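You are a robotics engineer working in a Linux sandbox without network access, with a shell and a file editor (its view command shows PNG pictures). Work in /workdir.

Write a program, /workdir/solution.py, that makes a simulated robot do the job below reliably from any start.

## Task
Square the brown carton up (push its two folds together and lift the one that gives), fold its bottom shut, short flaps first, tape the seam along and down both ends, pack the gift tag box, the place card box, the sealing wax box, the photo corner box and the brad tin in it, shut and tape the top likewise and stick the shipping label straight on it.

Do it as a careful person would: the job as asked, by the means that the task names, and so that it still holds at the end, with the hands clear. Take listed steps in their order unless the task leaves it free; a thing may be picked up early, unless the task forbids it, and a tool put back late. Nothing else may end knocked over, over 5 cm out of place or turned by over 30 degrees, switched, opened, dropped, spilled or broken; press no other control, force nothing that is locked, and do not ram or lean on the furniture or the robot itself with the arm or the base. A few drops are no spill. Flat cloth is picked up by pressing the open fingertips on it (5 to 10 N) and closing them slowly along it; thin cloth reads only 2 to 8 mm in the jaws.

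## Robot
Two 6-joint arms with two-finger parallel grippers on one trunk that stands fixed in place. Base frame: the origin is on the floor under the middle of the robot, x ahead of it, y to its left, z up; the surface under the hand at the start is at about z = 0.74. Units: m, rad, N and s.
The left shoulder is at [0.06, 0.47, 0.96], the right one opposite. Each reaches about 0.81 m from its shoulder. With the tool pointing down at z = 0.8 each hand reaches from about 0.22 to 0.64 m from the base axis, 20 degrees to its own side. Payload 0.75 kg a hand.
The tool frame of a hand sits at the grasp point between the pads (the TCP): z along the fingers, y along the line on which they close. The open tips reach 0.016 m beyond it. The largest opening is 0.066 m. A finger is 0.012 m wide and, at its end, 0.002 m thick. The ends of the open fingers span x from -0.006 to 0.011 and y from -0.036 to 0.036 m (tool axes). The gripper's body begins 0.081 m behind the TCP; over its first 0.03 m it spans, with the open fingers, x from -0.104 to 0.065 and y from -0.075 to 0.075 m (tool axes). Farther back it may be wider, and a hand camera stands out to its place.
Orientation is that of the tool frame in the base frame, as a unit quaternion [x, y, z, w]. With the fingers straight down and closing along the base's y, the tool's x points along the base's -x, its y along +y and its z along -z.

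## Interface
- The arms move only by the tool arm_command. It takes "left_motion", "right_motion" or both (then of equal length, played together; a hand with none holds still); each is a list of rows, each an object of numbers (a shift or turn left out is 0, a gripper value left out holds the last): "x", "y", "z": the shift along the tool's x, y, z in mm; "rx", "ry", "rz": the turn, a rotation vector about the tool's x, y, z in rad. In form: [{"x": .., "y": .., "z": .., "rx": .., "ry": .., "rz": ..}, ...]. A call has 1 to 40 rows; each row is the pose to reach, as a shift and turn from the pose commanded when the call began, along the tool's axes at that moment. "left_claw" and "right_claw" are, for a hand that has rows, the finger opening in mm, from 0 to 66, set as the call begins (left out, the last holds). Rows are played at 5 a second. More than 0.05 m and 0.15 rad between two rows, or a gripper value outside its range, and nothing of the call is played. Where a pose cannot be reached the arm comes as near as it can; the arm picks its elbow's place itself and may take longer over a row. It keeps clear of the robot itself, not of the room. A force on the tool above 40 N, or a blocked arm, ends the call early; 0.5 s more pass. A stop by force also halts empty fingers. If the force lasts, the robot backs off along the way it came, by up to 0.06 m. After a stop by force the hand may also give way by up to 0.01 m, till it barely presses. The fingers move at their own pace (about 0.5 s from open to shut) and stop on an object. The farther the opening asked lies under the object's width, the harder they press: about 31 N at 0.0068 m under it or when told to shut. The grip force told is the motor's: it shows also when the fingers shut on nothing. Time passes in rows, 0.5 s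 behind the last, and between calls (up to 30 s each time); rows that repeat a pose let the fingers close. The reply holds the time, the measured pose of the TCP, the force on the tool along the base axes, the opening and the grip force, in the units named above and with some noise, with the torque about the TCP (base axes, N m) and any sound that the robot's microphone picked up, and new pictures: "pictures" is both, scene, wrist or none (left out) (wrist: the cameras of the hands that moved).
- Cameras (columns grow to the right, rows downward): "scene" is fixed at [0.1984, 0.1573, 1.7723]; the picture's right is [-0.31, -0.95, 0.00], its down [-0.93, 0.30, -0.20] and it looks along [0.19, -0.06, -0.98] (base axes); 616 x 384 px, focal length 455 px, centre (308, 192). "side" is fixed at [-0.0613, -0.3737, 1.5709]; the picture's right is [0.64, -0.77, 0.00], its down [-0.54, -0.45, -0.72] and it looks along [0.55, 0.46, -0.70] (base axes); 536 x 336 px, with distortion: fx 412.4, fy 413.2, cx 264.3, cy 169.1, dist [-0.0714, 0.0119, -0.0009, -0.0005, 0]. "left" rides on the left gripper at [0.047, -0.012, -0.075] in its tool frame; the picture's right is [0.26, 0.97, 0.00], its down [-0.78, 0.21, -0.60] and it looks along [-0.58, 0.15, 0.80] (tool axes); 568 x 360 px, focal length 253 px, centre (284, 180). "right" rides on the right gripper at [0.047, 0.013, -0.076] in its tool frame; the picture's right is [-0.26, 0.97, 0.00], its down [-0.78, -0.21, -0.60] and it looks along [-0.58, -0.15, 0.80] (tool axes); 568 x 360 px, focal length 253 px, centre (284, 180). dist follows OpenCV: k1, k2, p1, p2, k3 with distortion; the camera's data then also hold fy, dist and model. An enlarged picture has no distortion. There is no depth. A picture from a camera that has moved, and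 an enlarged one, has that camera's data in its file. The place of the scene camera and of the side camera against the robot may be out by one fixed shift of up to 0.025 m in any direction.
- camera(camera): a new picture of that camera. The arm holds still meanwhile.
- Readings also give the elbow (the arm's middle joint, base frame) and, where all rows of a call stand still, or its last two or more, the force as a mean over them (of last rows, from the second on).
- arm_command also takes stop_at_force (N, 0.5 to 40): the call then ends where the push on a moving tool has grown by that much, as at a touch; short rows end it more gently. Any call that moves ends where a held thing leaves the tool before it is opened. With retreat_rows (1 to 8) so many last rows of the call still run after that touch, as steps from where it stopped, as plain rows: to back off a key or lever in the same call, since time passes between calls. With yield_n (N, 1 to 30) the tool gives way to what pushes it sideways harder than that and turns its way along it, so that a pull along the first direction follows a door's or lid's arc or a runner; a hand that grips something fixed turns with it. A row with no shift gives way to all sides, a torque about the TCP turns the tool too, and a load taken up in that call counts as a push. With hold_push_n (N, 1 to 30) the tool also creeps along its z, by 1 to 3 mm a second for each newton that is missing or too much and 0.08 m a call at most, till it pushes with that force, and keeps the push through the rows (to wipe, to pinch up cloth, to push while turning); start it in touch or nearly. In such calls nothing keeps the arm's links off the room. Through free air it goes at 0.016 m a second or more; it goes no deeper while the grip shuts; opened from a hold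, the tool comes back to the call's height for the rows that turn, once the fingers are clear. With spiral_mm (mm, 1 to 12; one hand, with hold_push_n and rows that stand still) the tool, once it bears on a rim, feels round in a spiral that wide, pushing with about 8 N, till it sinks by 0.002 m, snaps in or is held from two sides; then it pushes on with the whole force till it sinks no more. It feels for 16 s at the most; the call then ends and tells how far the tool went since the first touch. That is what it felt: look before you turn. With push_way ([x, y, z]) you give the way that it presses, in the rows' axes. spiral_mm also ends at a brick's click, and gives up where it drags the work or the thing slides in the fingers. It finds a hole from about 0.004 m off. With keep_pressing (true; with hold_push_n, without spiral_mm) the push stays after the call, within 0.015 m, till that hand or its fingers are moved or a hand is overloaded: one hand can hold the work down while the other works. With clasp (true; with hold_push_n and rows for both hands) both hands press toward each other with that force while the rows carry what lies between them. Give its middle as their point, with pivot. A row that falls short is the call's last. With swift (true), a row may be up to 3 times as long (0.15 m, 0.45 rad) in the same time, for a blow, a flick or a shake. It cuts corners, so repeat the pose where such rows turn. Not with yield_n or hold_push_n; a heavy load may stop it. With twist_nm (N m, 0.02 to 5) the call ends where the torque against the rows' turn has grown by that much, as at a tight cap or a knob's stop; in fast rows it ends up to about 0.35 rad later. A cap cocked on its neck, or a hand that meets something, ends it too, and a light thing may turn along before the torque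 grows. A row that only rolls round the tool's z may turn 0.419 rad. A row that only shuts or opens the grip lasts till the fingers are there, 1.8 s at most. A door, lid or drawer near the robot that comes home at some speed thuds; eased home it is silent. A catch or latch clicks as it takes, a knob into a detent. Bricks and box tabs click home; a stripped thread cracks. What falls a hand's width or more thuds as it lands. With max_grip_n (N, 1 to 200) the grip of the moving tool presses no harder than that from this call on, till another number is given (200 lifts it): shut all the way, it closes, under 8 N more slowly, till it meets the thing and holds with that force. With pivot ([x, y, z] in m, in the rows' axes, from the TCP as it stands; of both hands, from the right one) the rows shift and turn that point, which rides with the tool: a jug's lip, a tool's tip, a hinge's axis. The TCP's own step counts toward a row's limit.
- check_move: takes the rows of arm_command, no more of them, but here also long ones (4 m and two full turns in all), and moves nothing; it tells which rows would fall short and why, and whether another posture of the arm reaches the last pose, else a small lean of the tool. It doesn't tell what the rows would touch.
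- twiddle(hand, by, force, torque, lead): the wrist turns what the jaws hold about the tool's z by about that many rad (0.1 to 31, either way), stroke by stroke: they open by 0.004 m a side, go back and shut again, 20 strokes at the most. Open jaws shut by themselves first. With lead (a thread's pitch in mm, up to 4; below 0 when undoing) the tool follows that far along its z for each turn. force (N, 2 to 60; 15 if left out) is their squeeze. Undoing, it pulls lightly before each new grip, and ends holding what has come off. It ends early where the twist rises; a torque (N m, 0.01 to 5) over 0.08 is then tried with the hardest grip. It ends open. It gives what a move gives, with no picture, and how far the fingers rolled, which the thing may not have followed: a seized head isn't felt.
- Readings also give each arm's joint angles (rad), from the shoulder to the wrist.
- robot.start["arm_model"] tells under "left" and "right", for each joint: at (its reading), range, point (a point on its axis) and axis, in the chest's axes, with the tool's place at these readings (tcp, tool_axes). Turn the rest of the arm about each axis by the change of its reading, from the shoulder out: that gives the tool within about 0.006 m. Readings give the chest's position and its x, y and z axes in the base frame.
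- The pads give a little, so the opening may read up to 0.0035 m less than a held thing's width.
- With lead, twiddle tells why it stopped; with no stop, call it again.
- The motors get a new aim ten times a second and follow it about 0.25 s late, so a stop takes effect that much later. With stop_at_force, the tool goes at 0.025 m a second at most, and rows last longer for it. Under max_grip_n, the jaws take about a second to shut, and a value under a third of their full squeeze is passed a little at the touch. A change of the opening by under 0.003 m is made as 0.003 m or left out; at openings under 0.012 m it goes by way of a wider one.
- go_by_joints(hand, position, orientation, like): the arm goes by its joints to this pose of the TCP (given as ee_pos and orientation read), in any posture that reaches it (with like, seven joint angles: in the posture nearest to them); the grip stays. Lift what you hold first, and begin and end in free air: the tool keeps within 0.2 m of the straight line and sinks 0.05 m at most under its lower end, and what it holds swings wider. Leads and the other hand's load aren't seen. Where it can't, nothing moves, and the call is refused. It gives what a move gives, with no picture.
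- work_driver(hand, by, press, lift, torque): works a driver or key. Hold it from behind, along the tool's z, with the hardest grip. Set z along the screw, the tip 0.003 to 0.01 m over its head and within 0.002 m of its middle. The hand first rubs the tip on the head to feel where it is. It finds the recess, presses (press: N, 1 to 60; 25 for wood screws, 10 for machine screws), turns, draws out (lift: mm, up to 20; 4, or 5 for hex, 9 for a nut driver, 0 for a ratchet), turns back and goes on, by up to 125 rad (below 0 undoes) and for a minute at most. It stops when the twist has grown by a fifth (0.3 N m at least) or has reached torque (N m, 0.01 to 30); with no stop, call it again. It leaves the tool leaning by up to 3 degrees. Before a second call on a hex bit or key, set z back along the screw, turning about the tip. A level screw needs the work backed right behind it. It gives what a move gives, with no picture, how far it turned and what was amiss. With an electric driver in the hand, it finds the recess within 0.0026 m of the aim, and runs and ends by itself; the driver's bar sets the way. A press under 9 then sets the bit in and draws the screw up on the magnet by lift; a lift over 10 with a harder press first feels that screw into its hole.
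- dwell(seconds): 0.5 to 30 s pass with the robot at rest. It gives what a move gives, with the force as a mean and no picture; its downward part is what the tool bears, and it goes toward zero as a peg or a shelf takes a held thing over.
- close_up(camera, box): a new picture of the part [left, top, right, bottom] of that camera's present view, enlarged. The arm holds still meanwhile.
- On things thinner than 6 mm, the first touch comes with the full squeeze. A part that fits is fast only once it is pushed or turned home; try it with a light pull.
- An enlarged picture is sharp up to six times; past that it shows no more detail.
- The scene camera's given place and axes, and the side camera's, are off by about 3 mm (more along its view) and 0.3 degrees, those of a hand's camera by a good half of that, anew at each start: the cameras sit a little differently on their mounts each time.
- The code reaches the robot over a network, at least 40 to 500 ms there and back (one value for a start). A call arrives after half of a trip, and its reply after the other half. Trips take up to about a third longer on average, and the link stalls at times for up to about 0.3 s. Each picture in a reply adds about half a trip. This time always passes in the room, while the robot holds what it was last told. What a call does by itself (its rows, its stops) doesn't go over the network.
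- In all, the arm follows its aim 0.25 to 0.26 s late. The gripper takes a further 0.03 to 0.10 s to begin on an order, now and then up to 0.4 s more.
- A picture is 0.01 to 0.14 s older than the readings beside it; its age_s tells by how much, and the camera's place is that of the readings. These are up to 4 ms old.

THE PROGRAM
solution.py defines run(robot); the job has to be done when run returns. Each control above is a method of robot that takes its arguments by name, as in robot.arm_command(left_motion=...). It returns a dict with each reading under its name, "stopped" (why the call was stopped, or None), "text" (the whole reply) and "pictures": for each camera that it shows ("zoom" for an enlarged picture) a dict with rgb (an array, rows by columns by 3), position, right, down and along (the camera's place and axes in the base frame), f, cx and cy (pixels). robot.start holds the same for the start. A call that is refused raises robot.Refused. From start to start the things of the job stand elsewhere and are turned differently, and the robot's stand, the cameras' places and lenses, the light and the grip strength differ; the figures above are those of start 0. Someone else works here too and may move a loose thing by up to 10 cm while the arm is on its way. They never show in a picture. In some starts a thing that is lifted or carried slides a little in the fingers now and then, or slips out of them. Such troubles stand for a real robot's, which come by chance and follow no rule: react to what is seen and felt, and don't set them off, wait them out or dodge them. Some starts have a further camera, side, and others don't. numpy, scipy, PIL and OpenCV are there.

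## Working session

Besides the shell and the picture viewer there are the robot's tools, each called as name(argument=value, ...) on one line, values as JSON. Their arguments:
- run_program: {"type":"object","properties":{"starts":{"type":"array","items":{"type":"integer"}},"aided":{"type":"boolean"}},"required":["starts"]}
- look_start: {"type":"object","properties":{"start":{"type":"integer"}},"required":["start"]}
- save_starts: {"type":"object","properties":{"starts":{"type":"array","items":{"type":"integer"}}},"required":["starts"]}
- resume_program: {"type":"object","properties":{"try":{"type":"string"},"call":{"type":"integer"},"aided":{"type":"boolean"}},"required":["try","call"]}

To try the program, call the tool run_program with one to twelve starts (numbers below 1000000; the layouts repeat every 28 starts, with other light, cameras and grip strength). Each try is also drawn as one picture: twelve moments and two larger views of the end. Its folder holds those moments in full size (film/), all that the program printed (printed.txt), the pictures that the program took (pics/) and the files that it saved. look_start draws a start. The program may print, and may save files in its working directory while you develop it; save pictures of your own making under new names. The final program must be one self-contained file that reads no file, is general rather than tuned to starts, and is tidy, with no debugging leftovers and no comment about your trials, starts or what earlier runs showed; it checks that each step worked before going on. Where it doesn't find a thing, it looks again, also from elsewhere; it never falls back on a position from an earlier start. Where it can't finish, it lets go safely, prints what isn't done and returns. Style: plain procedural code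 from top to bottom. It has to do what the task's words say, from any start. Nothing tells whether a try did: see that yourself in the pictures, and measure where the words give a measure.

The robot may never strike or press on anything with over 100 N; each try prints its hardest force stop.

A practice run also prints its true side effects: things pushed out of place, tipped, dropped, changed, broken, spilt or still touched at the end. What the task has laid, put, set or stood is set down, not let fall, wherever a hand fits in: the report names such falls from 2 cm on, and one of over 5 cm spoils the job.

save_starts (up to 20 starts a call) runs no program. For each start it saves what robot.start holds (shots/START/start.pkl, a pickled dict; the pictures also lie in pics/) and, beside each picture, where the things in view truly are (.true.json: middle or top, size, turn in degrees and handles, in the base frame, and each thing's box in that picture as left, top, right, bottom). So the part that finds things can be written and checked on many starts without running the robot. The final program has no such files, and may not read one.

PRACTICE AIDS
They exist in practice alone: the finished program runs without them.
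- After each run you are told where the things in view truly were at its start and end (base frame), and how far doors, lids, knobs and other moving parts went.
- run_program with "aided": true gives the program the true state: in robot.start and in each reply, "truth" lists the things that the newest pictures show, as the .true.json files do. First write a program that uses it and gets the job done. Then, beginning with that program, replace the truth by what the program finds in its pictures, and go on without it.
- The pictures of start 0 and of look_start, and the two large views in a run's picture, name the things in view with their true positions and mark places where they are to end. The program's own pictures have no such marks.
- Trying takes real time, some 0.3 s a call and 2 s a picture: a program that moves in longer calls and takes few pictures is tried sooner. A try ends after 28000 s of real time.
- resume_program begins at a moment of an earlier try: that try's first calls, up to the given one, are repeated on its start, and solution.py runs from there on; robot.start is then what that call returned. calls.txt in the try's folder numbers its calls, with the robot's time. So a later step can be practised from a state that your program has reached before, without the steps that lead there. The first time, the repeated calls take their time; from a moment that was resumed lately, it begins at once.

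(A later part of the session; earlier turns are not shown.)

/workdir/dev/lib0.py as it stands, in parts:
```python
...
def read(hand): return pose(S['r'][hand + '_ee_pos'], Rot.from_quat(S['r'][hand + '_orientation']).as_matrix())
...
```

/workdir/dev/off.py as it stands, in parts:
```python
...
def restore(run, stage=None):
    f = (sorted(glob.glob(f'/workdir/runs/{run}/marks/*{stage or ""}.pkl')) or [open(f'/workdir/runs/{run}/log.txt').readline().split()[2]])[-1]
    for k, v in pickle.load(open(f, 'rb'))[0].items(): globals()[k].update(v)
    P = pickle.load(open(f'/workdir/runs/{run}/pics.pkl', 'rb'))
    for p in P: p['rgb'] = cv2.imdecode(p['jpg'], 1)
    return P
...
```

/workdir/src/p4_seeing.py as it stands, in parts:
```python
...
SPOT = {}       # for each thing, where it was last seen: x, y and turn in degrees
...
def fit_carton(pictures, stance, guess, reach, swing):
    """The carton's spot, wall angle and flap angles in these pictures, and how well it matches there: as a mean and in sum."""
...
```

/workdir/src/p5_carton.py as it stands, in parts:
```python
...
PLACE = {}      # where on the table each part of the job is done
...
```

```bash
cd /workdir; cat src/p8_packing.py src/p9_run.py
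```

```text
# ------------------------------------------------------------------ packing

# The things are stacked in the middle, where the short flaps don't reach when they are creased. For each: its place along
# and across the carton, the height of its underside when let go, how far from its middle it is held, and the hand's least tilt.
STACK = {'gift tag box': (-0.023, 0.012, 0.758, 0.025, 18), 'sealing wax box': (0.031, 0.009, 0.76, 0.028, 18),
         'place card box': (-0.003, 0.005, 0.783, 0.027, 10), 'photo corner box': (-0.002, -0.022, 0.811, 0.02, 0),
         'brad tin': (-0.002, 0.035, 0.811, 0, 0)}
OVER_UNDERSIDE, OVER_FLAPS = 0.008, 0.945


def opening_for(name):
    return min(0.066, ITEMS[name][1] + 0.016)


def grasping_way(name, off, tilts, lifted):
    """The left hand comes down on a thing, so far beyond its middle and as little tilted as can be, and lifts it to this height."""
    spot = SPOT[name]
    turns = (0, -25, 25, -50, 50, -75, 75) if name == 'brad tin' else spot[2] + np.array([0, -180, 180])
    ways = [[tip(np.r_[spot[:2], z + OVER_UNDERSIDE] + off * heading(turn), tool(turn, tilt))
             for z in (TRAY_FLOOR + 0.08, TRAY_FLOOR, lifted)] for tilt in tilts for turn in sorted(turns, key=abs)]
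    return choose('left', ways, opening_for(name), (name, 'tray', 'table'), 0.04)


def picking_way(name):
    off, least = STACK[name][3:]
    return grasping_way(name, off, range(least, 31, 4), OVER_FLAPS)


def packing_way(spot, name, picking):
    """The left hand, tilted as it was in picking a thing up, lowers it into the carton, shifts it to its place and sets it down."""
    along, across, z, off, _ = STACK[name]
    tilt = np.arccos(np.clip(-picking[0][2, 2], -1, 1)) / DEG
    return [tip(at(spot, shift, across + off, level + OVER_UNDERSIDE), tool(spot[2] - 90, tilt))
            for shift, level in ((0, OVER_FLAPS), (0, z + 0.03), (along, z + 0.022), (along, z))]


def make_room(names):
    """See that the carton stands where the left hand reaches into it, but is not in its way at the things."""
    pickings = {name: picking_way(name) for name in names}
    hands = np.vstack([apply(way[1], hand_points('left', 0.066)) for way in pickings.values()])

    def margins(spot):
        return ([ease('left', packing_way(spot, name, way)[::3])[0] for name, way in pickings.items()]
                + [4 * floor_room(spot), 2 * (spot[0] - STATE['mat'][0] + 0.18), 0.25 - 0.005 * abs(spot[2] - 90),
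                   5 * distance(hands, spot, LENGTH / 2, BREADTH / 2, 0.915) - 0.02, spare('left', drag_way([spot]), 0.04, ('carton',))])

    if min(margins(SPOT['carton'][:3])) < 0.03:
        starts = [(x, SPOT['tray'][1] - y, 90) for x in (0.36, 0.4) for y in (0.26, 0.29, 0.32, 0.36)]
        drag_to(best_plan(margins, starts, [0.02, 0.02, 6]))


def holds(name):
    return abs(width('left') - ITEMS[name][1] + 0.001) < 0.005


def pick_up(name, way):
    """Tells whether the left hand has lifted the thing."""
    over, down, up = STATE['picking'] = way
    approach('left', way, opening_for(name))
    if not still_in_view(name, 'left'):
        return False
    go(0.015, left=down)
    settle('left')
    if not blocked('left'):
        jaws(left=0)
    if holds(name):
        go(0.02, left=up)
    if not holds(name):
        jaws(left=opening_for(name))
        go(left=up)
        return False
    del BLOCKS[name]
    ARM['left']['held'] = apply(inverse(down) @ placed(SPOT[name]), shape_of(name)[0][0][1])
    return True


def put_thing_down():
    name = STATE['to pack'][0]
    over, down, up = STATE['picking']
    approach('left', [up, down])
    go(0.015, left=down)
    ARM['left']['held'] = np.zeros((0, 3))
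    jaws(left=opening_for(name))
    go(left=up)
    remember(name, SPOT[name])


def bring_back(name):
    """Fetch a thing that has got too far off to be packed from there, and set it down where it first lay."""
    way = grasping_way(name, 0, (35, 45, 55), 0.8)
    if pick_up(name, way):
        back = placed(STATE['first spots'][name], 0.004) @ inverse(placed(SPOT[name]))
        STATE['picking'], SPOT[name] = [back @ T for T in way], STATE['first spots'][name]
        put_thing_down()


def pack_one(name):
    """Put one thing into the carton. Tells whether it got there."""
    if not pick_up(name, picking_way(name)):
        return False
    see_carton()
    over, *down = way = packing_way(SPOT['carton'], name, STATE['picking'])
    approach('left', way)
    if holds(name):
        go(0.015, left=down)
        settle('left')
    packed = holds(name)
    ARM['left']['held'] = np.zeros((0, 3))
    jaws(left=min(0.066, ITEMS[name][1] + 0.008))
    go(0.02, left=way[-2::-1] if packed else over)
    return packed


def pack():
    left = STATE.setdefault('to pack', list(STACK))
    STATE.setdefault('first spots', dict(SPOT))
    for _ in range(len(left) + 6):
        park()
        look_for(left[0], swing=88)
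        if ease('left', picking_way(left[0]))[0] < -0.03:
            bring_back(left[0])
            continue
        make_room(left)
        if pack_one(left[0]):
            left.pop(0)
        if not left:
            park()
            return see_carton()
    raise Failed(f'the {left[0]} could not be packed')


# ------------------------------------------------------------------ the label

def pinching(spot, z, turn, tilt, roll=0, back=0.0):
    """The right hand's fingertips above and below the near right corner of a label at this spot and height."""
    corner = apply(placed(spot, z), [-0.048 - 0.002 * (turn > 80), -0.022, 0])
    return tip(corner - back * heading(spot[2] + turn), tool(spot[2] + turn, tilt, roll - 90))


def label_place(spot):
    return np.r_[at(spot, 0, -0.015, 0)[:2], spot[2] - 180]


def laying_way(place, turn, flip):
    """The label comes down with its hanging end held up, and is levelled as it lands. Then the open fingers are drawn off it."""
    return [pinching(place, on_top(place, 0, 0, up)[2], turn, 65, flip + roll, back) for up, roll, back in
            ((0.12, 0, 0), (0.08, -25, 0), (0.045, -20, 0), (0.025, -10, 0), (0.008, 0, 0), (0.012, 0, 0.05), (0.1, 0, 0.06))]


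def dab(spot, along, across):
    """The left hand's fingertips on the label."""
    return tip(on_top(spot, along, across - 0.015, 0.002), tool(spot[2] + 146, 40))


def peeling_ways(spot):
    """Ways to pinch the label and draw it off its feeder, by the fingers' angle to its length, the hand's roll and its tilt."""
    drawn = np.r_[spot[:2] + 0.02 * heading(spot[2])[:2], spot[2]]
    stations = (spot, 0.1, 0.035), (spot, 0, 0.032), (spot, 0, 0), (spot, 0.02, 0), (drawn, 0.06, 0), (drawn, 0.2, 0)
    return {(turn, flip, tilt): [pinching(place, LABEL_HEIGHT + up, turn, tilt, flip, back) for place, up, back in stations]
            for flip in (0, 180) for turn in (65, 75, 85) for tilt in (70, 65, 60)}


def label_on_feeder():
    picture = look_at(around(SPOT['label'], 0.1, LABEL_HEIGHT), 0)
    face = corners(np.arange(-0.05, 0.05, 0.005), np.arange(-0.03, 0.03, 0.005), (LABEL_HEIGHT,))
    return sample(picture, share(picture, 'white'), apply(placed(SPOT['label']), face)).mean() > 0.5


def peel_label():
    """Take the label off its feeder. Gives the angle between the fingers and the label's length, and the hand's roll."""
    for _ in range(4):
        look_for('label')
        spot = SPOT['label']
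        ways = peeling_ways(spot)
        STATE['peels'] = STATE.get('peels', 0) + 1
        way = choose('right', ways.values(), 0.02, ('feeder',), 0.08 * STATE['peels'] - 0.01)
        approach('right', way, 0.02)
        go(0.02, right=way[1])
        settle('right')
        if blocked('right'):
            raise Failed('something is in the way beside the label')
        look_for('label', reach=0.03, swing=8)
        if apart(SPOT['label'], spot) > 0.008:
            go(right=way[0])
        else:
            go(0.008, right=way[2])
            settle('right')
            jaws(right=0)
            go(0.01, right=way[3:])
            if not label_on_feeder():
                hanging = corners((-0.057, 0.057), (-0.038, 0.038), (-0.03, 0))
                ARM['right']['held'] = apply(inverse(way[2]) @ placed(spot, LABEL_HEIGHT), hanging)
                return next(key[:2] for key, option in ways.items() if option is way)
        park('right')
    raise Failed('the label could not be taken')


def lay_label(turn, flip):
    """Lay the label on the carton. The left hand holds it there while the right one lets go."""
    spot = see_carton()
    over, *down, out, away = way = laying_way(label_place(spot), turn, flip)
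    approach('right', way)
    if not still_there(0.03):
        raise Failed('the carton has been moved')
    expect_carton('upright', spot)
    go(0.02, right=down[0])
    settle('right')
    ARM['right']['held'] = np.zeros((0, 3))
    go(0.006, right=down[1:])
    hold = dab(spot, -0.025, 0.015)
    approach('left', [shifted(hold, 0.06 * Z + 0.04 * Y), hold], 0)
    press('left', hold, 8)
    jaws(right=0.012)
    go(0.005, right=out)
    go(right=away)
    park('right')
    rise('left', by=0.02)


def smooth_label():
    """Press the label down from its middle outward."""
    spot = SPOT['carton']
    if gap(aim('left'), dab(spot, 0, 0))[0] > 0.08:
        spot = see_carton()
        approach('left', [shifted(dab(spot, 0, 0), up * Z) for up in (0.06, 0)], 0)
    for along, across in [(0, 0)] + [(along, across) for along in (-0.022, 0.022, -0.046, 0.046) for across in (0.026, -0.026)]:
        press('left', dab(spot, along, across), 6)
        rise('left', by=0.02)
    rise('left', by=0.06)
    park()


def stick_label():
    if 'pinch' not in STATE:
        STATE['pinch'] = peel_label()
    if len(ARM['right']['held']):
        lay_label(*STATE['pinch'])
    smooth_label()
    place = label_place(see_carton())
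    seen, match = find('stuck label', look_at(around(place, 0.12, 0.85), 0), place, 0.04, 24)
    if match < LABEL_MATCH or abs(seen[2] - place[2]) > 5:
        STATE['doubts'].append('the label does not seem to be straight on the carton')


# ------------------------------------------------------------------ the job

STEPS = [(calibrate, 'calibrating'), (look_round, 'finding the things'), (square_up, 'squaring the carton up'),
         (stand_on_top, 'standing it on its top'), (fold_shut, 'folding its bottom shut'), (lay_strip, 'taping its bottom from one end'),
         (turn_round, 'turning it round'), (lay_strip, 'taping its bottom from the other end'), (stand_upright, 'standing it upright'),
         (pack, 'packing it'), (fold_shut, 'folding its top shut'), (lay_strip, 'taping its top from one end'),
         (turn_round, 'turning it round'), (lay_strip, 'taping its top from the other end'), (stick_label, 'sticking the label on'),
         (tidy_gun, 'putting the tape gun back')]


def let_go():
    """After a mishap: stop pressing, put down what the hands hold, and take them away."""
    for hand in SIDE:
        push(hand, np.zeros(3))
        halted(hand)
    for hand in 'right', 'left':
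        if len(ARM[hand]['held']):
            rise(hand, by=0.06)
            if hand == 'left':
                put_thing_down()
            elif 'pinch' not in STATE:
                put_gun_back()
        elif gap(aim(hand), forward(hand, HOME))[0] > 0.05:
            if width(hand) > ARM[hand]['opening'] + 0.004:
                jaws(**{hand: min(width(hand) + 0.02, 0.066)})
            rise(hand, by=np.clip(1 - aim(hand)[2, 3], 0.02, 0.14))
        park(hand)


def attempt(step):
    """Do a step. Gives the reason if it fails."""
    try:
        step()
    except Exception as why:
        return str(why) or type(why).__name__


def run(robot):
    begin(robot)
    for number, (step, _) in enumerate(STEPS):
        for _ in range(6):
            trouble = attempt(step)
            if not trouble:
                break
            for _ in range(3):
                if not attempt(let_go):
                    break
        else:
            print(f'Stopped, as {trouble}. Not done: ' + ', '.join(name for _, name in STEPS[number:]) + '.')
            break
    for doubt in STATE['doubts']:
        print(f'Perhaps not done: {doubt}.')
```

```bash
cd /workdir; cat src/p2_motion.py
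```

```text
# ------------------------------------------------------------------ the arms

STATE = {}      # the robot, its newest readings and the scene camera
ARM = {}        # for each hand: calibration, aim, command and what it bears
BLOCKS = {}     # for each thing, the boxes that the hands keep clear of

HOME = np.array([-0.85, -0.3, 2.0, 0.0, 1.25, 0.0])
STIFFNESS = np.array([110, 106, 150, 30, 60, 20.])
# A joint's lag in degrees: constant, per N m of weight, friction, and friction per N m.
LAG = np.array([[0.05, 0, 0.15, 0], [0.2, 0.1, 0.5, 0.068], [0.15, 0.025, 0.4, 0.016],
                [0, 0.2, 0.2, 0], [0, 0.2, 0.22, 0], [0, 0, 0.25, 0]])
LAG_SPREAD = np.array([[0.1, 0, 0.05, 0], [0.2, 0.06, 0.1, 0.015], [0.2, 0.04, 0.1, 0.01],
                       [0.15, 0.2, 0.08, 0], [0.15, 0.2, 0.08, 0], [0.2, 0, 0.1, 0]])
FINGERTIP = np.array([0, 0, 0.016])
NO_FORCE = (FINGERTIP, np.zeros(3))


def call(control, **arguments):
    reply = getattr(STATE['robot'], control)(**arguments)
    STATE['readings'].update(reply)
    return reply


def joints(hand):
    return np.delete(STATE['readings'][hand + '_joint angles'], 2)


def width(hand):
    return STATE['readings'][hand + '_width']


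def actual(hand):
    """Where the tool truly is: the joint readings, put right by the calibration."""
    return forward(hand, joints(hand) + ARM[hand]['offset'])


def fingertip(hand):
    return apply(actual(hand), FINGERTIP)


def aim(hand):
    return forward(hand, ARM[hand]['q'])


def begin(robot):
    STATE.update(robot=robot, readings=dict(robot.start), doubts=[])
    for hand in SIDE:
        q = joints(hand)
        ARM[hand] = dict(offset=np.zeros(6), q=q, way=np.zeros(6), bias=np.zeros(6), lag=LAG.copy(), seen=[],
                         command=nominal(hand, q), load=NO_FORCE, push=NO_FORCE, held=np.zeros((0, 3)), opening=0.066)
    BLOCKS['table'] = [((0.9, 0, 0), 0.8, 2.0, TABLE)]
    BLOCKS['trunk'] = [((-0.2, 0, 0), 0.37, 0.62, 0.833)] + [((*s[:2], 0), 0.075, 0.075, 1.0) for s in SHOULDER.values()]


def distance(points, spot, a, b, top):
    """The least distance of the points from a box that stands at a spot, with this half length, half width and top."""
    p = (points - [spot[0], spot[1], top]) @ rot(Z, spot[2] * DEG)
    d = np.c_[np.abs(p[:, 0]) - a, np.abs(p[:, 1]) - b, p[:, 2]]
    return (np.linalg.norm(np.maximum(d, 0), axis=1) + np.minimum(d.max(1), 0)).min()


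def clearance(points, skip=()):
    """The least distance of the points from the known things."""
    return min(distance(points, *box) for name, boxes in BLOCKS.items() if name not in skip for box in boxes)


def room(hand, poses, opening=None, skip=()):
    """The least clearance of a hand, with what it holds, over these poses."""
    points = np.vstack([hand_points(hand, ARM[hand]['opening'] if opening is None else opening), ARM[hand]['held']])
    return clearance(np.vstack([apply(T, points) for T in poses]), skip)


def sag(hand, way):
    """How far the fingertips sink for each metre that they are held back while pushing this way."""
    points, axes, T = links(hand, ARM[hand]['q'])
    levers = np.cross(axes, apply(T, FINGERTIP) - points)
    give = levers.T @ (levers @ way / STIFFNESS)
    return give[2] / (give @ way)


def torques(hand, q):
    """The joint torques from the arm's own weight, and those from what the hand bears and pushes."""
    points, axes, T = links(hand, q)

    def of(p, force):
        return np.einsum('ij,ij->i', np.cross(p - points, force), axes)

    own = (of(points[0] + 0.7 * (points[2] - points[0]), -7.8 * Z) * [1, 1, 0, 0, 0, 0]
           + of((points[2] + points[3]) / 2, -10.9 * Z) * [1, 1, 1, 0, 0, 0] + of(apply(T, [-0.013, 0, -0.115]), -11 * Z))
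    return own, sum(of(apply(T, p), -force) for p, force in (ARM[hand]['load'], ARM[hand]['push']))


def lag_terms(hand):
    arm = ARM[hand]
    own, outer = torques(hand, arm['q'])
    return np.c_[np.ones(6), own, -arm['way'], -arm['way'] * np.abs(own + outer)], outer / STIFFNESS


def command_for(hand, q):
    """Take q as the new aim and give the joint angles to ask for, allowing for sag, friction and pushing."""
    arm = ARM[hand]
    arm['way'] = np.clip(arm['way'] + (q - arm['q']) / (0.25 * DEG), -1, 1)
    arm['q'] = q
    terms, give = lag_terms(hand)
    return q - arm['offset'] - (terms * arm['lag']).sum(1) * DEG - give + arm['bias']


def learn_lag(hand, before, asked):
    """Refit the lag of the joints that have just made a free move."""
    arm = ARM[hand]
    if arm['push'][1].any():
        return
    q = joints(hand)
    terms, give = lag_terms(hand)
    error = (q - asked - give) / DEG
    usable = (np.abs(q - before) > 0.7 * DEG) & (np.abs(arm['way']) > 0.99) & (np.abs(error - (terms * arm['lag']).sum(1)) < 1.5)
    usable[[3, 5]] &= abs(q[4]) > 0.3
    arm['seen'] = arm['seen'][-99:] + [(terms * usable[:, None], error * usable)]
    weight = 4 * 0.97 ** np.arange(len(arm['seen']))[::-1]
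    for j in range(6):
        A = np.array([t[j] for t, _ in arm['seen']])
        left = (np.array([e[j] for _, e in arm['seen']]) - A @ LAG[j]) * weight
        A = A * LAG_SPREAD[j] * weight[:, None]
        arm['lag'][j] = LAG[j] + LAG_SPREAD[j] * np.linalg.solve(A.T @ A + np.eye(4), A.T @ left)


def push(hand, force, at=FINGERTIP):
    """From the next move on, the hand presses with this force at this point of the tool."""
    ARM[hand]['push'] = (np.asarray(at, float), np.asarray(force, float))


def hop(hand, q, last_resort=False):
    """Go to these joint angles in one move by the joints."""
    arm = ARM[hand]
    kept, before = dict(arm), joints(hand)
    arm['bias'] = np.zeros(6)
    asked = np.clip(command_for(hand, q), LIMITS[:, 0] + 0.01, LIMITS[:, 1] - 0.01)
    T = nominal(hand, asked)
    try:
        reply = call('go_by_joints', hand=hand, position=T[:3, 3].tolist(), like=np.insert(asked, 2, 0).tolist(),
                     orientation=Rotation.from_matrix(T[:3, :3]).as_quat().tolist())
    except STATE['robot'].Refused:
        arm.update(kept)
        if np.abs(q - arm['q']).max() < 0.3:
            if last_resort:
                raise Failed(f'the {hand} arm found no way') from None
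            return play({hand: np.linspace(arm['q'], q, 5)[1:]})
        hop(hand, (arm['q'] + q) / 2, last_resort)
        return hop(hand, q, last_resort)
    arm['command'] = T
    if reply['stopped']:
        halted(hand)
        if 'held thing' not in reply['stopped']:
            raise Failed(reply['stopped'])
        return hop(hand, q, last_resort)
    learn_lag(hand, before, asked)


def halted(hand):
    """After a stop, the aim is where the arm has come to."""
    q = joints(hand)
    ARM[hand].update(q=q + ARM[hand]['offset'], way=np.zeros(6), command=nominal(hand, q))


def travel(hand, goal, skip=()):
    """Go to these joint angles through free air, raising the arm on the way as far as it needs."""
    start = ARM[hand]['q']
    ways = []
    for lift in (0, 0.15, 0.3, 0.5, 0.7):
        up = np.array([0, lift, 0, 0, 0, 0])
        stops = [start, start - up, goal - up, goal] if lift else [start, goal]
        path = np.vstack([np.linspace(a, b, int(np.abs(b - a).max() / 0.08) + 2) for a, b in zip(stops, stops[1:])])
        free = room(hand, [forward(hand, q) for q in path], skip=skip)
        ways.append((free - 0.01 * lift, stops))
        if free > min(0.04, room(hand, [aim(hand), forward(hand, goal)], skip=skip) - 0.004):
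            break
    stops = max(ways, key=lambda way: way[0])[1]
    for a, b in zip(stops, stops[1:]):
        for q in np.linspace(a, b, int(np.abs(b - a).max() / 1.8) + 2)[1:]:
            hop(hand, q)


def play(paths, hold=0, **options):
    """Follow joint paths of equal length by rows, with one hand or both."""
    paths = {hand: list(path) + [path[-1]] * hold for hand, path in paths.items()}
    before = {hand: joints(hand) for hand in paths}
    rows = {hand: [ARM[hand]['command']] for hand in paths}
    count = len(next(iter(paths.values())))
    for i in range(count):
        asked = {hand: command_for(hand, path[i]) for hand, path in paths.items()}
        ends = {hand: nominal(hand, q) for hand, q in asked.items()}
        n = 1 + int(max(np.max(np.divide(gap(rows[hand][-1], T), (0.048, 0.145))) for hand, T in ends.items()))
        for hand, T in ends.items():
            rows[hand] += [between(rows[hand][-1], T, (k + 1) / n) for k in range(n)]
    for first in range(1, len(next(iter(rows.values()))), 40):
        motions = {}
        for hand in paths:
            steps = [inverse(ARM[hand]['command']) @ T for T in rows[hand][first:first + 40]]
            motions[hand + '_motion'] = [dict(zip(('x', 'y', 'z', 'rx', 'ry', 'rz'),
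                                                  np.r_[1000 * D[:3, 3], turn_of(D[:3, :3])].tolist())) for D in steps]
        reply = call('arm_command', **motions, **options)
        for hand in paths:
            ARM[hand]['command'] = rows[hand][first:first + 40][-1]
        STATE['sounds'] = STATE.get('sounds', '') + ' '.join(s for s in reply['text'].split('\n') if s.startswith('heard'))
        if reply['stopped'] or 'short by' in reply['text']:
            return carry_on(paths, reply['stopped'], options)
    for hand in paths:
        learn_lag(hand, before[hand], asked[hand])


def carry_on(paths, stopped, options):
    """After a call has ended early: give up if a hand met something, else take up the paths again."""
    for hand in paths:
        halted(hand)
    if stopped and 'held thing' not in stopped:
        for hand in paths:
            push(hand, np.zeros(3))
            hop(hand, ARM[hand]['q'], True)
        raise Failed(stopped)
    apart = sum(np.array([np.add(*gap(aim(hand), forward(hand, q))) for q in path]) for hand, path in paths.items())
    nearest_row = min(int(np.argmin(apart)) + 1, len(apart) - 1)
    for hand, path in paths.items():
        hop(hand, path[nearest_row], True)
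    if nearest_row + 1 < len(apart):
        play({hand: path[nearest_row + 1:] for hand, path in paths.items()}, **options)


def trace(starts, ways, step=0.03, turn=0.1):
    """Joint paths, in time with each other, along straight lines through the poses of each hand."""
    count = max(len(way) for way in ways.values())
    ways = {hand: [forward(hand, starts[hand])] + list(way) + [way[-1]] * (count - len(way)) for hand, way in ways.items()}
    paths = {hand: [starts[hand]] for hand in ways}
    for i in range(count):
        n = 1 + int(max(np.max(np.divide(gap(way[i], way[i + 1]), (step, turn))) for way in ways.values()) - 1e-3)
        for hand, way in ways.items():
            for k in range(n):
                paths[hand].append(nearest(hand, between(way[i], way[i + 1], (k + 1) / n), paths[hand][-1]))
    return {hand: np.array(path[1:]) for hand, path in paths.items()}


def go(step=0.03, turn=0.1, hold=0, **ways):
    """Move the named hands along straight lines to a pose, or through a list of poses."""
    ways = {hand: [way] if isinstance(way, np.ndarray) else way for hand, way in ways.items()}
    paths = trace({hand: ARM[hand]['q'] for hand in ways}, ways, step, turn)
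    for hand, path in paths.items():
        if min(slack(q - ARM[hand]['offset']) for q in path) < 0:
            raise Failed(f'a joint of the {hand} arm would come to its end')
    play(paths, hold)


def together(stations):
    """Turn a list of {hand: pose} into {hand: list of poses}."""
    return {hand: [station[hand] for station in stations] for hand in stations[0]}


def ease(hand, way):
    """The best posture to begin this way in, and how well the arm gets through it: below 0, it doesn't."""
    stretch = 6 * (0.598 - max(np.linalg.norm(wrist_of(T) - SHOULDER[hand]) for T in way))
    options = []
    for start in postures(hand, way[0]):
        try:
            path = trace({hand: start}, {hand: way}, 0.06, 0.25)[hand]
        except Failed:
            break
        score = min(min(slack(q - ARM[hand]['offset']) for q in path) - 0.04, np.abs(path[:, 4]).min() - 0.15, stretch, 0.25)
        options.append((score - 0.003 * np.abs(start - ARM[hand]['q']).max(), start))
    return max(options, key=lambda option: option[0], default=(min(stretch, -0.04), None))


def spare(hand, way, opening=None, skip=()):
    """How much a hand has to spare on this way, in its joints and in room: below 0, it doesn't get through."""
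    return min(ease(hand, way)[0], 8 * room(hand, way, opening, skip))


def choose(hand, ways, opening=None, skip=(), enough=0.08):
    """The first of these ways that the hand has enough to spare on, else the best of them."""
    rated = []
    for way in ways:
        rated.append((spare(hand, way, opening, skip), way))
        if rated[-1][0] >= enough:
            break
    return max(rated, key=lambda option: option[0])[1]


def best_plan(margins, starts, steps):
    """The values that leave the most to spare in all the margins, searched from the best of the starts."""
    def tightness(x):
        return np.log(np.exp(-np.clip(margins(x), -2, 2) / 0.02).sum())

    start = np.array(min(starts, key=tightness), float)
    simplex = start + np.vstack([np.zeros(len(steps)), np.diag(steps)])
    return minimize(tightness, start, method='Nelder-Mead', options=dict(initial_simplex=simplex, maxfev=25 * len(steps))).x


def approach(hand, way, opening=None, skip=()):
    """Travel to the first of these poses, in a posture from which the others can be reached."""
    start = ease(hand, way)[1]
    if start is None:
        raise Failed(f'the {hand} hand cannot reach {np.round(way[0][:3, 3], 2)}')
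    travel(hand, start, skip)
    if opening is not None:
        jaws(**{hand: opening})


def blocked(hand):
    """Whether the hand has come to rest on something on its way down."""
    return actual(hand)[2, 3] - aim(hand)[2, 3] > 0.009


def settle(*hands):
    """Take out what is left between aim and actual place."""
    for _ in range(3):
        off = [hand for hand in hands if gap(actual(hand), aim(hand))[0] > 0.0015 and not blocked(hand)]
        if not off:
            return
        for hand in off:
            arm = ARM[hand]
            error = arm['q'] - joints(hand) - arm['offset']
            error = np.clip(error, -DEG, DEG) * (np.abs(error) > 0.1 * DEG)
            arm['bias'] = arm['bias'] + error
            arm['way'] = np.where(error != 0, np.sign(error), arm['way'])
        play({hand: [ARM[hand]['q']] for hand in off})


def let_down(step, **goals):
    """Come down to these poses; the last few millimetres by the shoulders alone, which stop the most exactly.

    A hand that hardly follows has come to rest on something, and is not pressed on it."""
    def lower(hand, by):
        ARM[hand]['bias'] = ARM[hand]['bias'] + np.eye(6)[1] * by / np.linalg.norm((goals[hand][:3, 3] - SHOULDER[hand])[:2])

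    def over(hand):
        return (fingertip(hand) - apply(goals[hand], FINGERTIP))[2]

    for hand in goals:
        lower(hand, -0.003)
    go(step, **goals)
    high = list(goals)
    for _ in range(3):
        steps = {hand: min(over(hand), 0.005) for hand in high if 0.0006 < over(hand) < 0.008}
        if not steps:
            return
        before = {hand: over(hand) for hand in steps}
        for hand, by in steps.items():
            lower(hand, by)
        play({hand: [ARM[hand]['q']] for hand in steps})
        for hand, by in steps.items():
            if by > 0.002 and before[hand] - over(hand) < 0.3 * by:
                lower(hand, -by)
                high.remove(hand)


def jaws(**openings):
    """Set the named hands' openings, in m."""
    for hand, opening in openings.items():
        ARM[hand]['opening'] = opening
    play({hand: [ARM[hand]['q']] for hand in openings}, 2, **{hand + '_claw': 1000 * w for hand, w in openings.items()})


def park(*hands):
    for hand in hands or SIDE:
        if np.abs(ARM[hand]['q'] - HOME).max() > 0.01:
            travel(hand, HOME)
```

```bash
cd /workdir; cat dev/dbg.py; cat dev/off.py; ./mc 128_start70; ./mc 128_start67; ./mc 128_start63; ./mc 128_start71
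```

```text
# ================================================================== development overlay
import pickle, os, glob, time, traceback, json
from PIL import Image
np.set_printoptions(precision=3, suppress=True, linewidth=220, legacy='1.25')
DEV = dict(calls=0, truth={}, pics=[], shows=[], t0=time.time(), stage='')
_call, _take, _fit_carton, _find, _play, _hop = call, take, fit_carton, find, play, hop
def clock(): return STATE['readings'].get('clock', 0)
def log(*a):
    with open('log.txt', 'a') as f: print('%4.0f' % clock(), *a, file=f)
    if str(a[0]) in ('FAILED', 'DONE'): print(*a)
def call(control, **k):
    DEV['calls'] += 1
    try: r = _call(control, **k)
    except STATE['robot'].Refused as e:
        DEV['calls'] -= 1; log('REFUSED', control, k.get('hand'), str(e)[:150], np.round(joints(k.get('hand', 'right')), 2), np.round(k.get('like', []), 2)); raise
    for t in r.get('truth') or []: DEV['truth'][t['name']] = dict(t, when=DEV['calls'])
    if r.get('stopped'): log('STOP', control, r['stopped'][:75], *[f"{h[0]} {np.round(apply(actual(h), FINGERTIP) * 1000).astype(int)} F{np.round(r[h + '_wrist_force']).astype(int)}" for h in SIDE])
    elif 'short by' in r.get('text', ''): log('SHORT', [s for s in r['text'].split('\n') if 'short by' in s][0][:110])
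    for s in r.get('text', '').split('\n'):
        if s.startswith('heard'): log(s[:70])
    return r
def take(name, box=None):
    p = _take(name, box); p['n'] = len(DEV['pics']); DEV['last'] = p
    DEV['pics'].append(dict({k: v for k, v in p.items() if k != 'rgb'}, jpg=cv2.imencode('.webp', p['rgb'], [cv2.IMWRITE_WEBP_QUALITY, 98])[1], stage=DEV['stage'], clock=clock(), tools={h: actual(h) for h in SIDE}, spots=dict(SPOT)))
    return p
def show(p, parts, text):
    im = p['rgb'].copy()
    if parts:
        L = paint(p, parts); im[cv2.dilate(L, np.ones((2, 2), np.uint8)) != cv2.erode(L, np.ones((2, 2), np.uint8))] = (255, 0, 255)
    cv2.putText(im, f"{p.get('n')} t{clock():.0f} {text}", (4, 22), 0, 0.7, (255, 255, 0), 2)
    DEV['shows'].append(1); Image.fromarray(im).save('show_%03d.jpg' % len(DEV['shows']), quality=88)
def fresh(name):
    t = DEV['truth'].get(name); return t if t and t['when'] >= DEV['calls'] - 1 else None
def flaps():
    return {n.split()[2][0] + n.split()[3][0]: round(t['now']) for n, t in DEV['truth'].items() if n.endswith(('flap', 'left wall')) and fresh(n) and abs(t.get('now', 0)) > 3}
def fit_carton(pictures, stance, guess, reach, swing):
    x, m, tot = _fit_carton(pictures, stance, guess, reach, swing); t = fresh('brown carton')
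    log('carton', pictures[0]['n'], stance, np.round(x[:2] * 1000).astype(int), np.round(x[2], 1), np.round(x[3:]).astype(int), 'm%.2f' % m, 'd', np.round((x - guess)[:2] * 1000).astype(int), flaps() or '')
    show(pictures[0], carton_parts(stance, x), stance); return x, m, tot
def find(name, picture, guess, reach=0.0, swing=0):
    s, m = _find(name, picture, guess, reach, swing)
    if reach < 0.1 or m < 0.45 or DEV['stage'] != 'look_round' or name in ITEMS:
        if DEV['stage'] != 'look_round' or m < 0.45 or name in ('tape gun', 'label', 'tray'):
            log(name, picture['camera'], picture['n'], np.round(s[:2] * 1000).astype(int), np.round(s[2], 1), 'm%.2f' % m)
            show(picture, [(k, apply(placed(s), q)) for k, q in shape_of(name)[0]], name)
    return s, m
def play(paths, hold=0, **o):
    _play(paths, hold, **o)
    with open('moves.txt', 'a') as f:
        for h in paths: print('%6.1f' % clock(), DEV['calls'], h[0], np.round(apply(aim(h), FINGERTIP) * 1000).astype(int), 'err', np.round((apply(actual(h), FINGERTIP) - apply(aim(h), FINGERTIP)) * 1000, 1), 'push', np.round(ARM[h]['push'][1], 0), 'F', np.round(STATE['readings'][h + '_wrist_force']), 'w%.1f' % (width(h) * 1000), file=f)
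def true_gun():
    t = DEV['truth'].get('blue tape gun')
    if not t or t['when'] < DEV['calls'] - 3: return None
    T = inverse(actual('right')); c, h = [apply(T, p) for p in (t['centre'], t['handles'][0])]
    f = lambda x: np.r_[apply(gripped(x), [0.1405, 0.0505, 0]) - c, apply(gripped(x), [0.235, 0.033, 0]) - h]
    from scipy.optimize import least_squares
    return least_squares(f, np.zeros(4)).x
_see_grip, _contrast = see_grip, contrast
def grip_log(tag):
    x = true_gun(); T = actual('right'); c = SPOT['carton']; F = inverse(pose(on_top(c, 0, 0, 0), rot(Z, c[2] * DEG)))
    log(tag, 'F%.0f' % STATE['readings']['right_grip_force'], 'seat', np.round(GUN['seat'], 1), 'w%.1f' % (width('right') * 1000), 'roller', np.round(apply(F, (T @ gripped(GUN['seat']))[:3, 3]) * 1000).astype(int), *([] if x is None else ['true', np.round(x, 1), np.round(apply(F, (T @ gripped(x))[:3, 3]) * 1000).astype(int)]))
    return x
def see_grip():
    r = _see_grip(); x = grip_log('grip %d' % (len(DEV['pics']) - 2)); p = DEV['last']; show(p, gun_parts(p, actual('right') @ gripped(GUN['seat'])), 'gun')
    if x is not None: DEV['pics'][-2].update(truth=x, width=width('right'))
    return r
_fit_gun = fit_gun
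def fit_gun(pictures, rest, guess, reach):
    r = _fit_gun(pictures, rest, guess, reach); log('fit_gun', [p['n'] for p in pictures], rest, int(r[0]), np.round(r[1] * [1000, 1000, 1]).astype(int)); return r
_nudge = nudge
def nudge(hand, start, move, name): log('NUDGE', name, np.round(start * 1000).astype(int), np.round(move * 1000).astype(int)); _nudge(hand, start, move, name)
_plan_gun_move, _plan_raising = plan_gun_move, plan_raising
def plan_gun_move(t): r = _plan_gun_move(t); log('SLIDE', GUN['rest'], 'tip' * t, np.round(r[1], 2), np.round(SPOT['tape gun'] * [1000, 1000, 1]).astype(int), np.round(r[2] * [1000, 1000, 1]).astype(int)); return r
def plan_raising(spot, grip):
    r = _plan_raising(spot, grip)
    if apart(spot, GUN['place']) > 0.06 or r[1] < 0: log('SLIDE raising %.2f' % r[1], np.round(spot * [1000, 1000, 1]).astype(int))
    return r
def watch():
    if DEV['truth']: show(look_at(apply(actual('right') @ gripped(GUN['seat']), GUN_BODY), 0.02), None, 'watch')
    grip_log('watch')
def contrast(p, places):
    c = _contrast(p, places); v = (np.linalg.norm(c, axis=1) > 0.045) & (c[:, 2] > -0.33) if p['camera'] == 'scene' else c[:, 1] < -0.13; log('taped', p['camera'], p['n'], v.mean(1))
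    show(p, [(1, np.array([on_top(SPOT['carton'], a, c, u) for a, u in (places[0], places[-1]) for c in (-0.024, 0.024)]))], 'tape %s' % v.mean(1)); return c
def peek(points, text='', margin=0.03): show(look_at(np.atleast_2d(points), margin), None, text)
_settle = settle
def settle(*h):
    _settle(*h)
    if DEV['stage'] == 'stick_label' and len(ARM['right']['held']):
        p = look_at(around(label_place(SPOT['carton']), 0.09, 0.93), 0); DEV['pics'][-1].update(hover=STATE['pinch'], label=fresh('shipping label')); show(p, None, 'hover'); log('hover', p['n'], STATE['pinch'])
KEEP = ['STATE', 'ARM', 'BLOCKS', 'CAMERA', 'MOUNT', 'SPOT', 'PLACE'] + [n for n in ('GUN', 'PACKED') if n in globals()]
def mark(name):
    robot = STATE.pop('robot'); os.makedirs('marks', exist_ok=True)
    for c in CAMERA.values():
        if 'whole' in c: c['whole'].pop('shares', None)
    STATE['readings'].pop('pictures', None)
    pickle.dump(({k: globals()[k] for k in KEEP}, DEV['calls']), open(f'marks/{clock():07.1f}_{name}.pkl', 'wb')); STATE['robot'] = robot
    log('MARK', name, 'call', DEV['calls'], 'real %.0f' % (time.time() - DEV['t0']))
def attempt(step):
    try: step()
    except Exception as why:
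        log('FAILED', DEV['stage'], step.__name__, type(why).__name__, str(why)[:80], [f'{f.name}:{f.lineno}' for f in traceback.extract_tb(why.__traceback__)][1:]); return str(why)
def run(robot):
    begin(robot); first = 0; names = [s.__name__ for s, _ in STEPS]; names = [n + (str(names[:i].count(n) + 1) if n in names[:i] else '') for i, n in enumerate(names)]
    if robot.start.get('clock', 1) > 0:
        fs = [f for f in glob.glob('/workdir/runs/1*/marks/*.pkl') if abs(float(os.path.basename(f)[:7]) - robot.start['clock']) < 6 and f.split('/')[3] >= '113']
        f = min(fs, key=lambda f: sum(np.abs(np.subtract(pickle.load(open(f, 'rb'))[0]['STATE']['readings'][k], robot.start[k])).sum() * w for k, w in (('left_joint angles', 100), ('right_joint angles', 100), ('clock', 0.2))))
        saved, DEV['calls'] = pickle.load(open(f, 'rb')); RESUME = (0, os.path.basename(f)[8:-4])
        for k, v in saved.items(): globals()[k].update(v)
        STATE['robot'] = robot; GUN.setdefault('tries', 0); STATE.setdefault('doubts', []); STATE['readings'].update(robot.start); first = names.index(RESUME[1]) if RESUME[1] in names else int(saved['STATE'].get('next', 4)); log('resumed', f, robot.start.get('clock'))
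    try:
        if 'experiment' in globals(): return experiment()
        for (step, _), name in zip(STEPS[first:], names[first:]):
            DEV['stage'] = name
            if name == UNTIL or UNTIL.isdigit() and names.index(name) >= first + int(UNTIL): break
            if name != 'calibrate': mark(name)
            for _ in range(4):
                if not attempt(step): break
                for _ in range(3):
                    if not attempt(let_go): break
            else: return
            if step.__name__ == 'calibrate': log('offsets', *[np.round(ARM[h]['offset'] / DEG, 1) for h in SIDE], 'mat', STATE['mat'])
        else: DEV['stage'] = 'end'; STATE['next'] = len(STEPS)
        mark(DEV['stage'])
        log('DONE', STATE['doubts'])
    finally:
        pickle.dump(DEV['pics'], open('pics.pkl', 'wb'))
import sys, pickle, glob, time
from PIL import Image
for _f in sorted(glob.glob('/workdir/src/p*.py')): exec(compile(open(_f).read(), _f, 'exec'))
np.set_printoptions(precision=4, suppress=True, linewidth=200)
for h in SIDE: ARM[h] = dict(offset=np.zeros(6), q=HOME.copy(), way=np.zeros(6), bias=np.zeros(6), lag=LAG.copy(), seen=[], load=NO_FORCE, push=NO_FORCE, held=np.zeros((0, 3)), opening=0.066)
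DBG = False
def conv(name, shot, q=None):
    p = dict(camera=name, rgb=shot['rgb'], f=shot['f'], centre=np.array([shot['cx'], shot['cy']]) - 0.5, told=pose(shot['position'], frame(shot['along'], np.asarray(shot['right']))), joints=q)
    CAMERA.setdefault(name, dict(error=np.eye(4), balance=None)); p['pose'] = camera_pose(p); return p
def save(im, f='/workdir/tmp/a.png'): Image.fromarray(np.ascontiguousarray(im)).save(f)
def tile(ims, cols, w=380):
    ims = [cv2.resize(i, (w, int(w * 0.625)), interpolation=cv2.INTER_AREA) for i in ims]; ims += [ims[0] * 0] * (-len(ims) % cols)
    return np.vstack([np.hstack(ims[k:k + cols]) for k in range(0, len(ims), cols)])
def calib(run, views=None, verbose=True):
    CAMERA.clear()
    for h in SIDE: ARM[h]['offset'] = np.zeros(6); MOUNT[h] = np.eye(4)
    d = pickle.load(open(run + '/data.pkl', 'rb')); t = time.time()
    P = {k: conv('scene', d[k]) for k in ('scene', 'mat', 'gun', 'tray')}; CAMERA['scene']['whole'] = P['scene']
    V = [conv(h, s, q) for i, (h, q, s) in enumerate(d['views']) if views is None or i % 6 in views]
    balance_on_mat([P['mat']])
    for h in SIDE: balance_on_mat([v for v in V if v['camera'] == h])
    mat = find_mat(P['scene'])
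    for v in V + [P['mat']]: v['marks'] = grid_marks(v)
    R = {h: calibrate_arm(h, [v for v in V if v['camera'] == h], mat) for h in SIDE}
    grid = join_arms({h: R[h][0] for h in SIDE}); s = calibrate_scene(P['mat'], V, mat, grid)
    for p in P.values(): p['pose'] = camera_pose(p)
    if verbose:
        print(run[5:], 'L', np.round(ARM['left']['offset'] / DEG, 1), 'R', np.round(ARM['right']['offset'] / DEG, 1), 'grid', np.round(grid % 0.05 * 1000, 1), 'apart', np.round(wrap(R['left'][0] - R['right'][0], .05) * 1000), 'scene', np.round((P['mat']['pose'] - P['mat']['told'])[:3, 3] * 1000), round(s, 2), 'good', [int(R[h][1]) for h in SIDE], 't%.0f' % (time.time() - t))
    return d, P, V, grid
def rect(p, z, x0, x1, y0, y1, res=0.0005, grid=0.02):
    xs = np.arange(x1, x0, -res); ys = np.arange(y1, y0, -res)
    u = project(p, corners(xs, ys, (z,))).reshape(len(xs), len(ys), 2).astype(np.float32)
    im = cv2.remap(p['rgb'], u[..., 0], u[..., 1], cv2.INTER_CUBIC)
    for x in np.arange(np.ceil(x0 / grid) * grid, x1, grid) if grid else []:
        r = int(round((x1 - x) / res)); im[r:r + 1, ::5] = (255, 255, 0); cv2.putText(im, f'{x:.2f}', (0, r), 0, 0.35, (255, 255, 0))
    for y in np.arange(np.ceil(y0 / grid) * grid, y1, grid) if grid else []:
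        c = int(round((y1 - y) / res)); im[::5, c:c + 1] = (255, 255, 0); cv2.putText(im, f'{y:.2f}', (c, 10), 0, 0.3, (255, 255, 0))
    return im
def restore(run, stage=None):
    f = (sorted(glob.glob(f'/workdir/runs/{run}/marks/*{stage or ""}.pkl')) or [open(f'/workdir/runs/{run}/log.txt').readline().split()[2]])[-1]
    for k, v in pickle.load(open(f, 'rb'))[0].items(): globals()[k].update(v)
    P = pickle.load(open(f'/workdir/runs/{run}/pics.pkl', 'rb'))
    for p in P: p['rgb'] = cv2.imdecode(p['jpg'], 1)
    return P
def outline(p, parts, im=None, c=(255, 0, 255)):
    im = p['rgb'].copy() if im is None else im; L = paint(p, parts); im[cv2.dilate(L, np.ones((2, 2), np.uint8)) != cv2.erode(L, np.ones((2, 2), np.uint8))] = c; return im
look_round:43 square_up:43 stand_on_top:96 fold_shut:130
look_round:43 square_up:43
look_round:43 square_up:43 stand_on_top:135 fold_shut:154 lay_strip:212 turn_round:295 lay_strip2:320 stand_upright:402 pack:447 fold_shut2:552 lay_strip3:596 turn_round2:683 lay_strip4:727 stick_label:812 end:888
look_round:43 square_up:43 stand_on_top:75 fold_shut:92 lay_strip:140 turn_round:223 lay_strip2:259 stand_upright:345 pack:395
```

```bash
cd /workdir; ./mk fold_shut; cat > tmp/r1.py <<'EOF'
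exec(open('/workdir/dev/off.py').read())
for run in ['128_start70','128_start63','128_start59','128_start60','128_start78','128_start66','128_start71']:
    P = restore(run, 'stand_on_top'); old = SPOT['carton'].copy()
    ps = [p for p in P if p['stage']=='stand_on_top' and p['camera']=='scene']
    for p in ps[-2:] if run!='128_start70' else ps[-4:]:
        g = {'lying': old, 'inverted': np.r_[PLACE['middle'], 90, np.zeros(4)]}
        f = {n: fit_carton([p], n, x, 0.12, 18) for n, x in g.items()}
        print(run, p['n'], {n: (int(v[2]), round(v[1],2)) for n, v in f.items()}, np.round(f['inverted'][0],2))
EOF
python3 tmp/r1.py
```

```text
128_start70 29 {'lying': (27128, np.float64(0.87)), 'inverted': (22423, np.float64(0.64))} [  0.32   0.12 123.    66.   -24.    26.    62.    12.  ]
128_start70 30 {'lying': (27744, np.float64(0.88)), 'inverted': (22910, np.float64(0.64))} [  0.33   0.11 123.    66.   -21.    20.    59.    13.  ]
128_start70 31 {'lying': (20775, np.float64(0.82)), 'inverted': (17733, np.float64(0.67))} [  0.29   0.13 123.    62.   -12.    30.    61.    14.  ]
128_start70 32 {'lying': (23808, np.float64(0.83)), 'inverted': (20292, np.float64(0.68))} [  0.29   0.13 123.    62.   -10.    31.    58.    16.  ]
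128_start63 31 {'lying': (39316, np.float64(0.96)), 'inverted': (35365, np.float64(0.96))} [  0.36   0.03  88.75  90.   -25.    -9.    64.     4.  ]
128_start63 32 {'lying': (16584, np.float64(0.57)), 'inverted': (20379, np.float64(0.92))} [ 0.4   0.09 90.   88.    0.    4.    2.   -4.  ]
128_start59 27 {'lying': (41821, np.float64(0.89)), 'inverted': (37034, np.float64(0.97))} [  0.35   0.11  92.25  90.   -11.    -1.    68.     8.  ]
128_start59 28 {'lying': (17248, np.float64(0.5)), 'inverted': (21689, np.float64(0.86))} [ 0.39  0.15 92.5  86.   -2.    4.    4.    0.  ]
128_start60 24 {'lying': (48785, np.float64(0.96)), 'inverted': (34716, np.float64(0.98))} [  0.38  -0.    90.75  89.   -11.    75.    75.    74.  ]
128_start60 25 {'lying': (-3880, np.float64(-0.09)), 'inverted': (15481, np.float64(0.93))} [ 0.39  0.02 91.5  88.   -2.    0.    2.    0.  ]
128_start78 24 {'lying': (39570, np.float64(0.93)), 'inverted': (34391, np.float64(0.97))} [  0.34   0.06  91.5   90.   -30.     0.    72.    63.  ]
128_start78 25 {'lying': (9870, np.float64(0.32)), 'inverted': (17877, np.float64(0.86))} [ 0.39  0.1  91.5  88.    0.    2.    2.    0.  ]
128_start66 25 {'lying': (51562, np.float64(0.88)), 'inverted': (44940, np.float64(0.9))} [  0.41   0.02  97.25  90.   -31.    51.    68.     8.  ]
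128_start66 26 {'lying': (12743, np.float64(0.29)), 'inverted': (23836, np.float64(0.86))} [ 0.44  0.05 90.25 89.    1.    1.    1.    0.  ]
128_start71 24 {'lying': (34477, np.float64(0.95)), 'inverted': (28410, np.float64(0.95))} [  0.33   0.11  85.5   94.   -59.    70.    76.     0.  ]
128_start71 25 {'lying': (-1784, np.float64(-0.06)), 'inverted': (11447, np.float64(0.9))} [ 0.39  0.15 91.   88.   -2.    0.    3.    0.  ]
```

resume_program(try="128_start70", call=43)

```text
start 70: the program ran to its end; ended at 207 s after 76 calls; force stops 0; side effects: none; picture: runs/141_start70/film.png
truly, at the start (base frame, m): brown carton middle [0.465, 0.162, 0.742], turned -83.0 degrees; gift tag box middle [0.52, 0.44, 0.759], turned -93.0 degrees; brown carton inside top [0.424, 0.157, 0.818], turned -83.0 degrees; place card box middle [0.52, 0.35, 0.76], turned -87.0 degrees; sealing wax box middle [0.385, 0.44, 0.757], turned -87.0 degrees; photo corner box middle [0.41, 0.35, 0.758], turned -93.0 degrees; brad tin middle [0.33, 0.35, 0.756], turned -90.0 degrees; shipping label middle [0.448, -0.367, 0.815], turned -113.0 degrees; brown carton back bottom flap middle [0.399, 0.003, 0.751], turned to 0.0 degrees (shut 90.0, open 0.0); brown carton right bottom flap middle [0.407, -0.032, 0.744], turned to -0.0 degrees (shut 90.0, open 0.0); order tray middle [0.435, 0.395, 0.745], turned -90.0 degrees; brown carton front bottom flap middle [0.38, 0.152, 0.742], turned to 0.0 degrees (shut 90.0, open 0.0); brown carton back wall middle [0.484, 0.014, 0.751], turned to 178.0 degrees (shut 90.0, open 0.0); brown carton left bottom flap middle [0.379, 0.187, 0.748], turned to 0.0 degrees (shut 90.0, open 0.0); blue tape gun middle [0.418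, -0.193, 0.769], turned -6.0 degrees; brown carton left wall middle [0.461, 0.197, 0.748], turned to 2.0 degrees (shut 90.0, open 0.0)
truly, at the end (base frame, m): brown carton middle [0.321, 0.146, 0.864], turned -90.0 degrees; gift tag box middle [0.52, 0.44, 0.759], turned -93.0 degrees; brown carton inside top [0.398, 0.146, 0.906], turned -90.0 degrees; place card box middle [0.52, 0.35, 0.76], turned -87.0 degrees; sealing wax box middle [0.385, 0.44, 0.757], turned -87.0 degrees; photo corner box middle [0.41, 0.35, 0.758], turned -93.0 degrees; brad tin middle [0.33, 0.35, 0.756], turned -90.0 degrees; shipping label middle [0.448, -0.367, 0.815], turned -113.0 degrees; teal t-shirt middle [0.631, 0.623, 0.776], its own corners (two of the hem, then the upper outer ends) [[0.635, 0.544, 0.745], [0.627, 0.616, 0.745], [0.729, 0.672, 0.745], [0.554, 0.568, 0.745]], the middle of its top edge [0.654, 0.707, 0.749], 20% lying open
truly, parts that move: brown carton back bottom flap turns from 90 (shut) to 0 (open) degrees: 0 at the start, 0 to 0 on the way, 0 at the end; brown carton right bottom flap turns from 90 (shut) to 0 (open) degrees: -0 at the start, -0 to 0.1 on the way, 0.1 at the end; brown carton front bottom flap turns from 90 (shut) to 0 (open) degrees: 0 at the start, 0 to 0.9 on the way, 0.8 at the end; brown carton back wall turns from 90 (shut) to 0 (open) degrees: 178 at the start, 58.4 to 178 on the way, 90.7 at the end; brown carton left bottom flap turns from 90 (shut) to 0 (open) degrees: 0 at the start, 0 to 0 on the way, -0 at the end; brown carton left wall turns from 90 (shut) to 0 (open) degrees: 2 at the start, 2 to 121.6 on the way, 89.3 at the end; brown carton back top flap turns from 90 (shut) to 0 (open) degrees: 0 at the start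, 0 to 0 on the way, 0 at the end; brown carton left top flap turns from 90 (shut) to 0 (open) degrees: 0 at the start, 0 to 1.3 on the way, 1.3 at the end
FAILED stand_on_top stand_on_top Failed something is in the way beside the carton ['stand_on_top:1467', 'turn_over:1432']
DONE []
```

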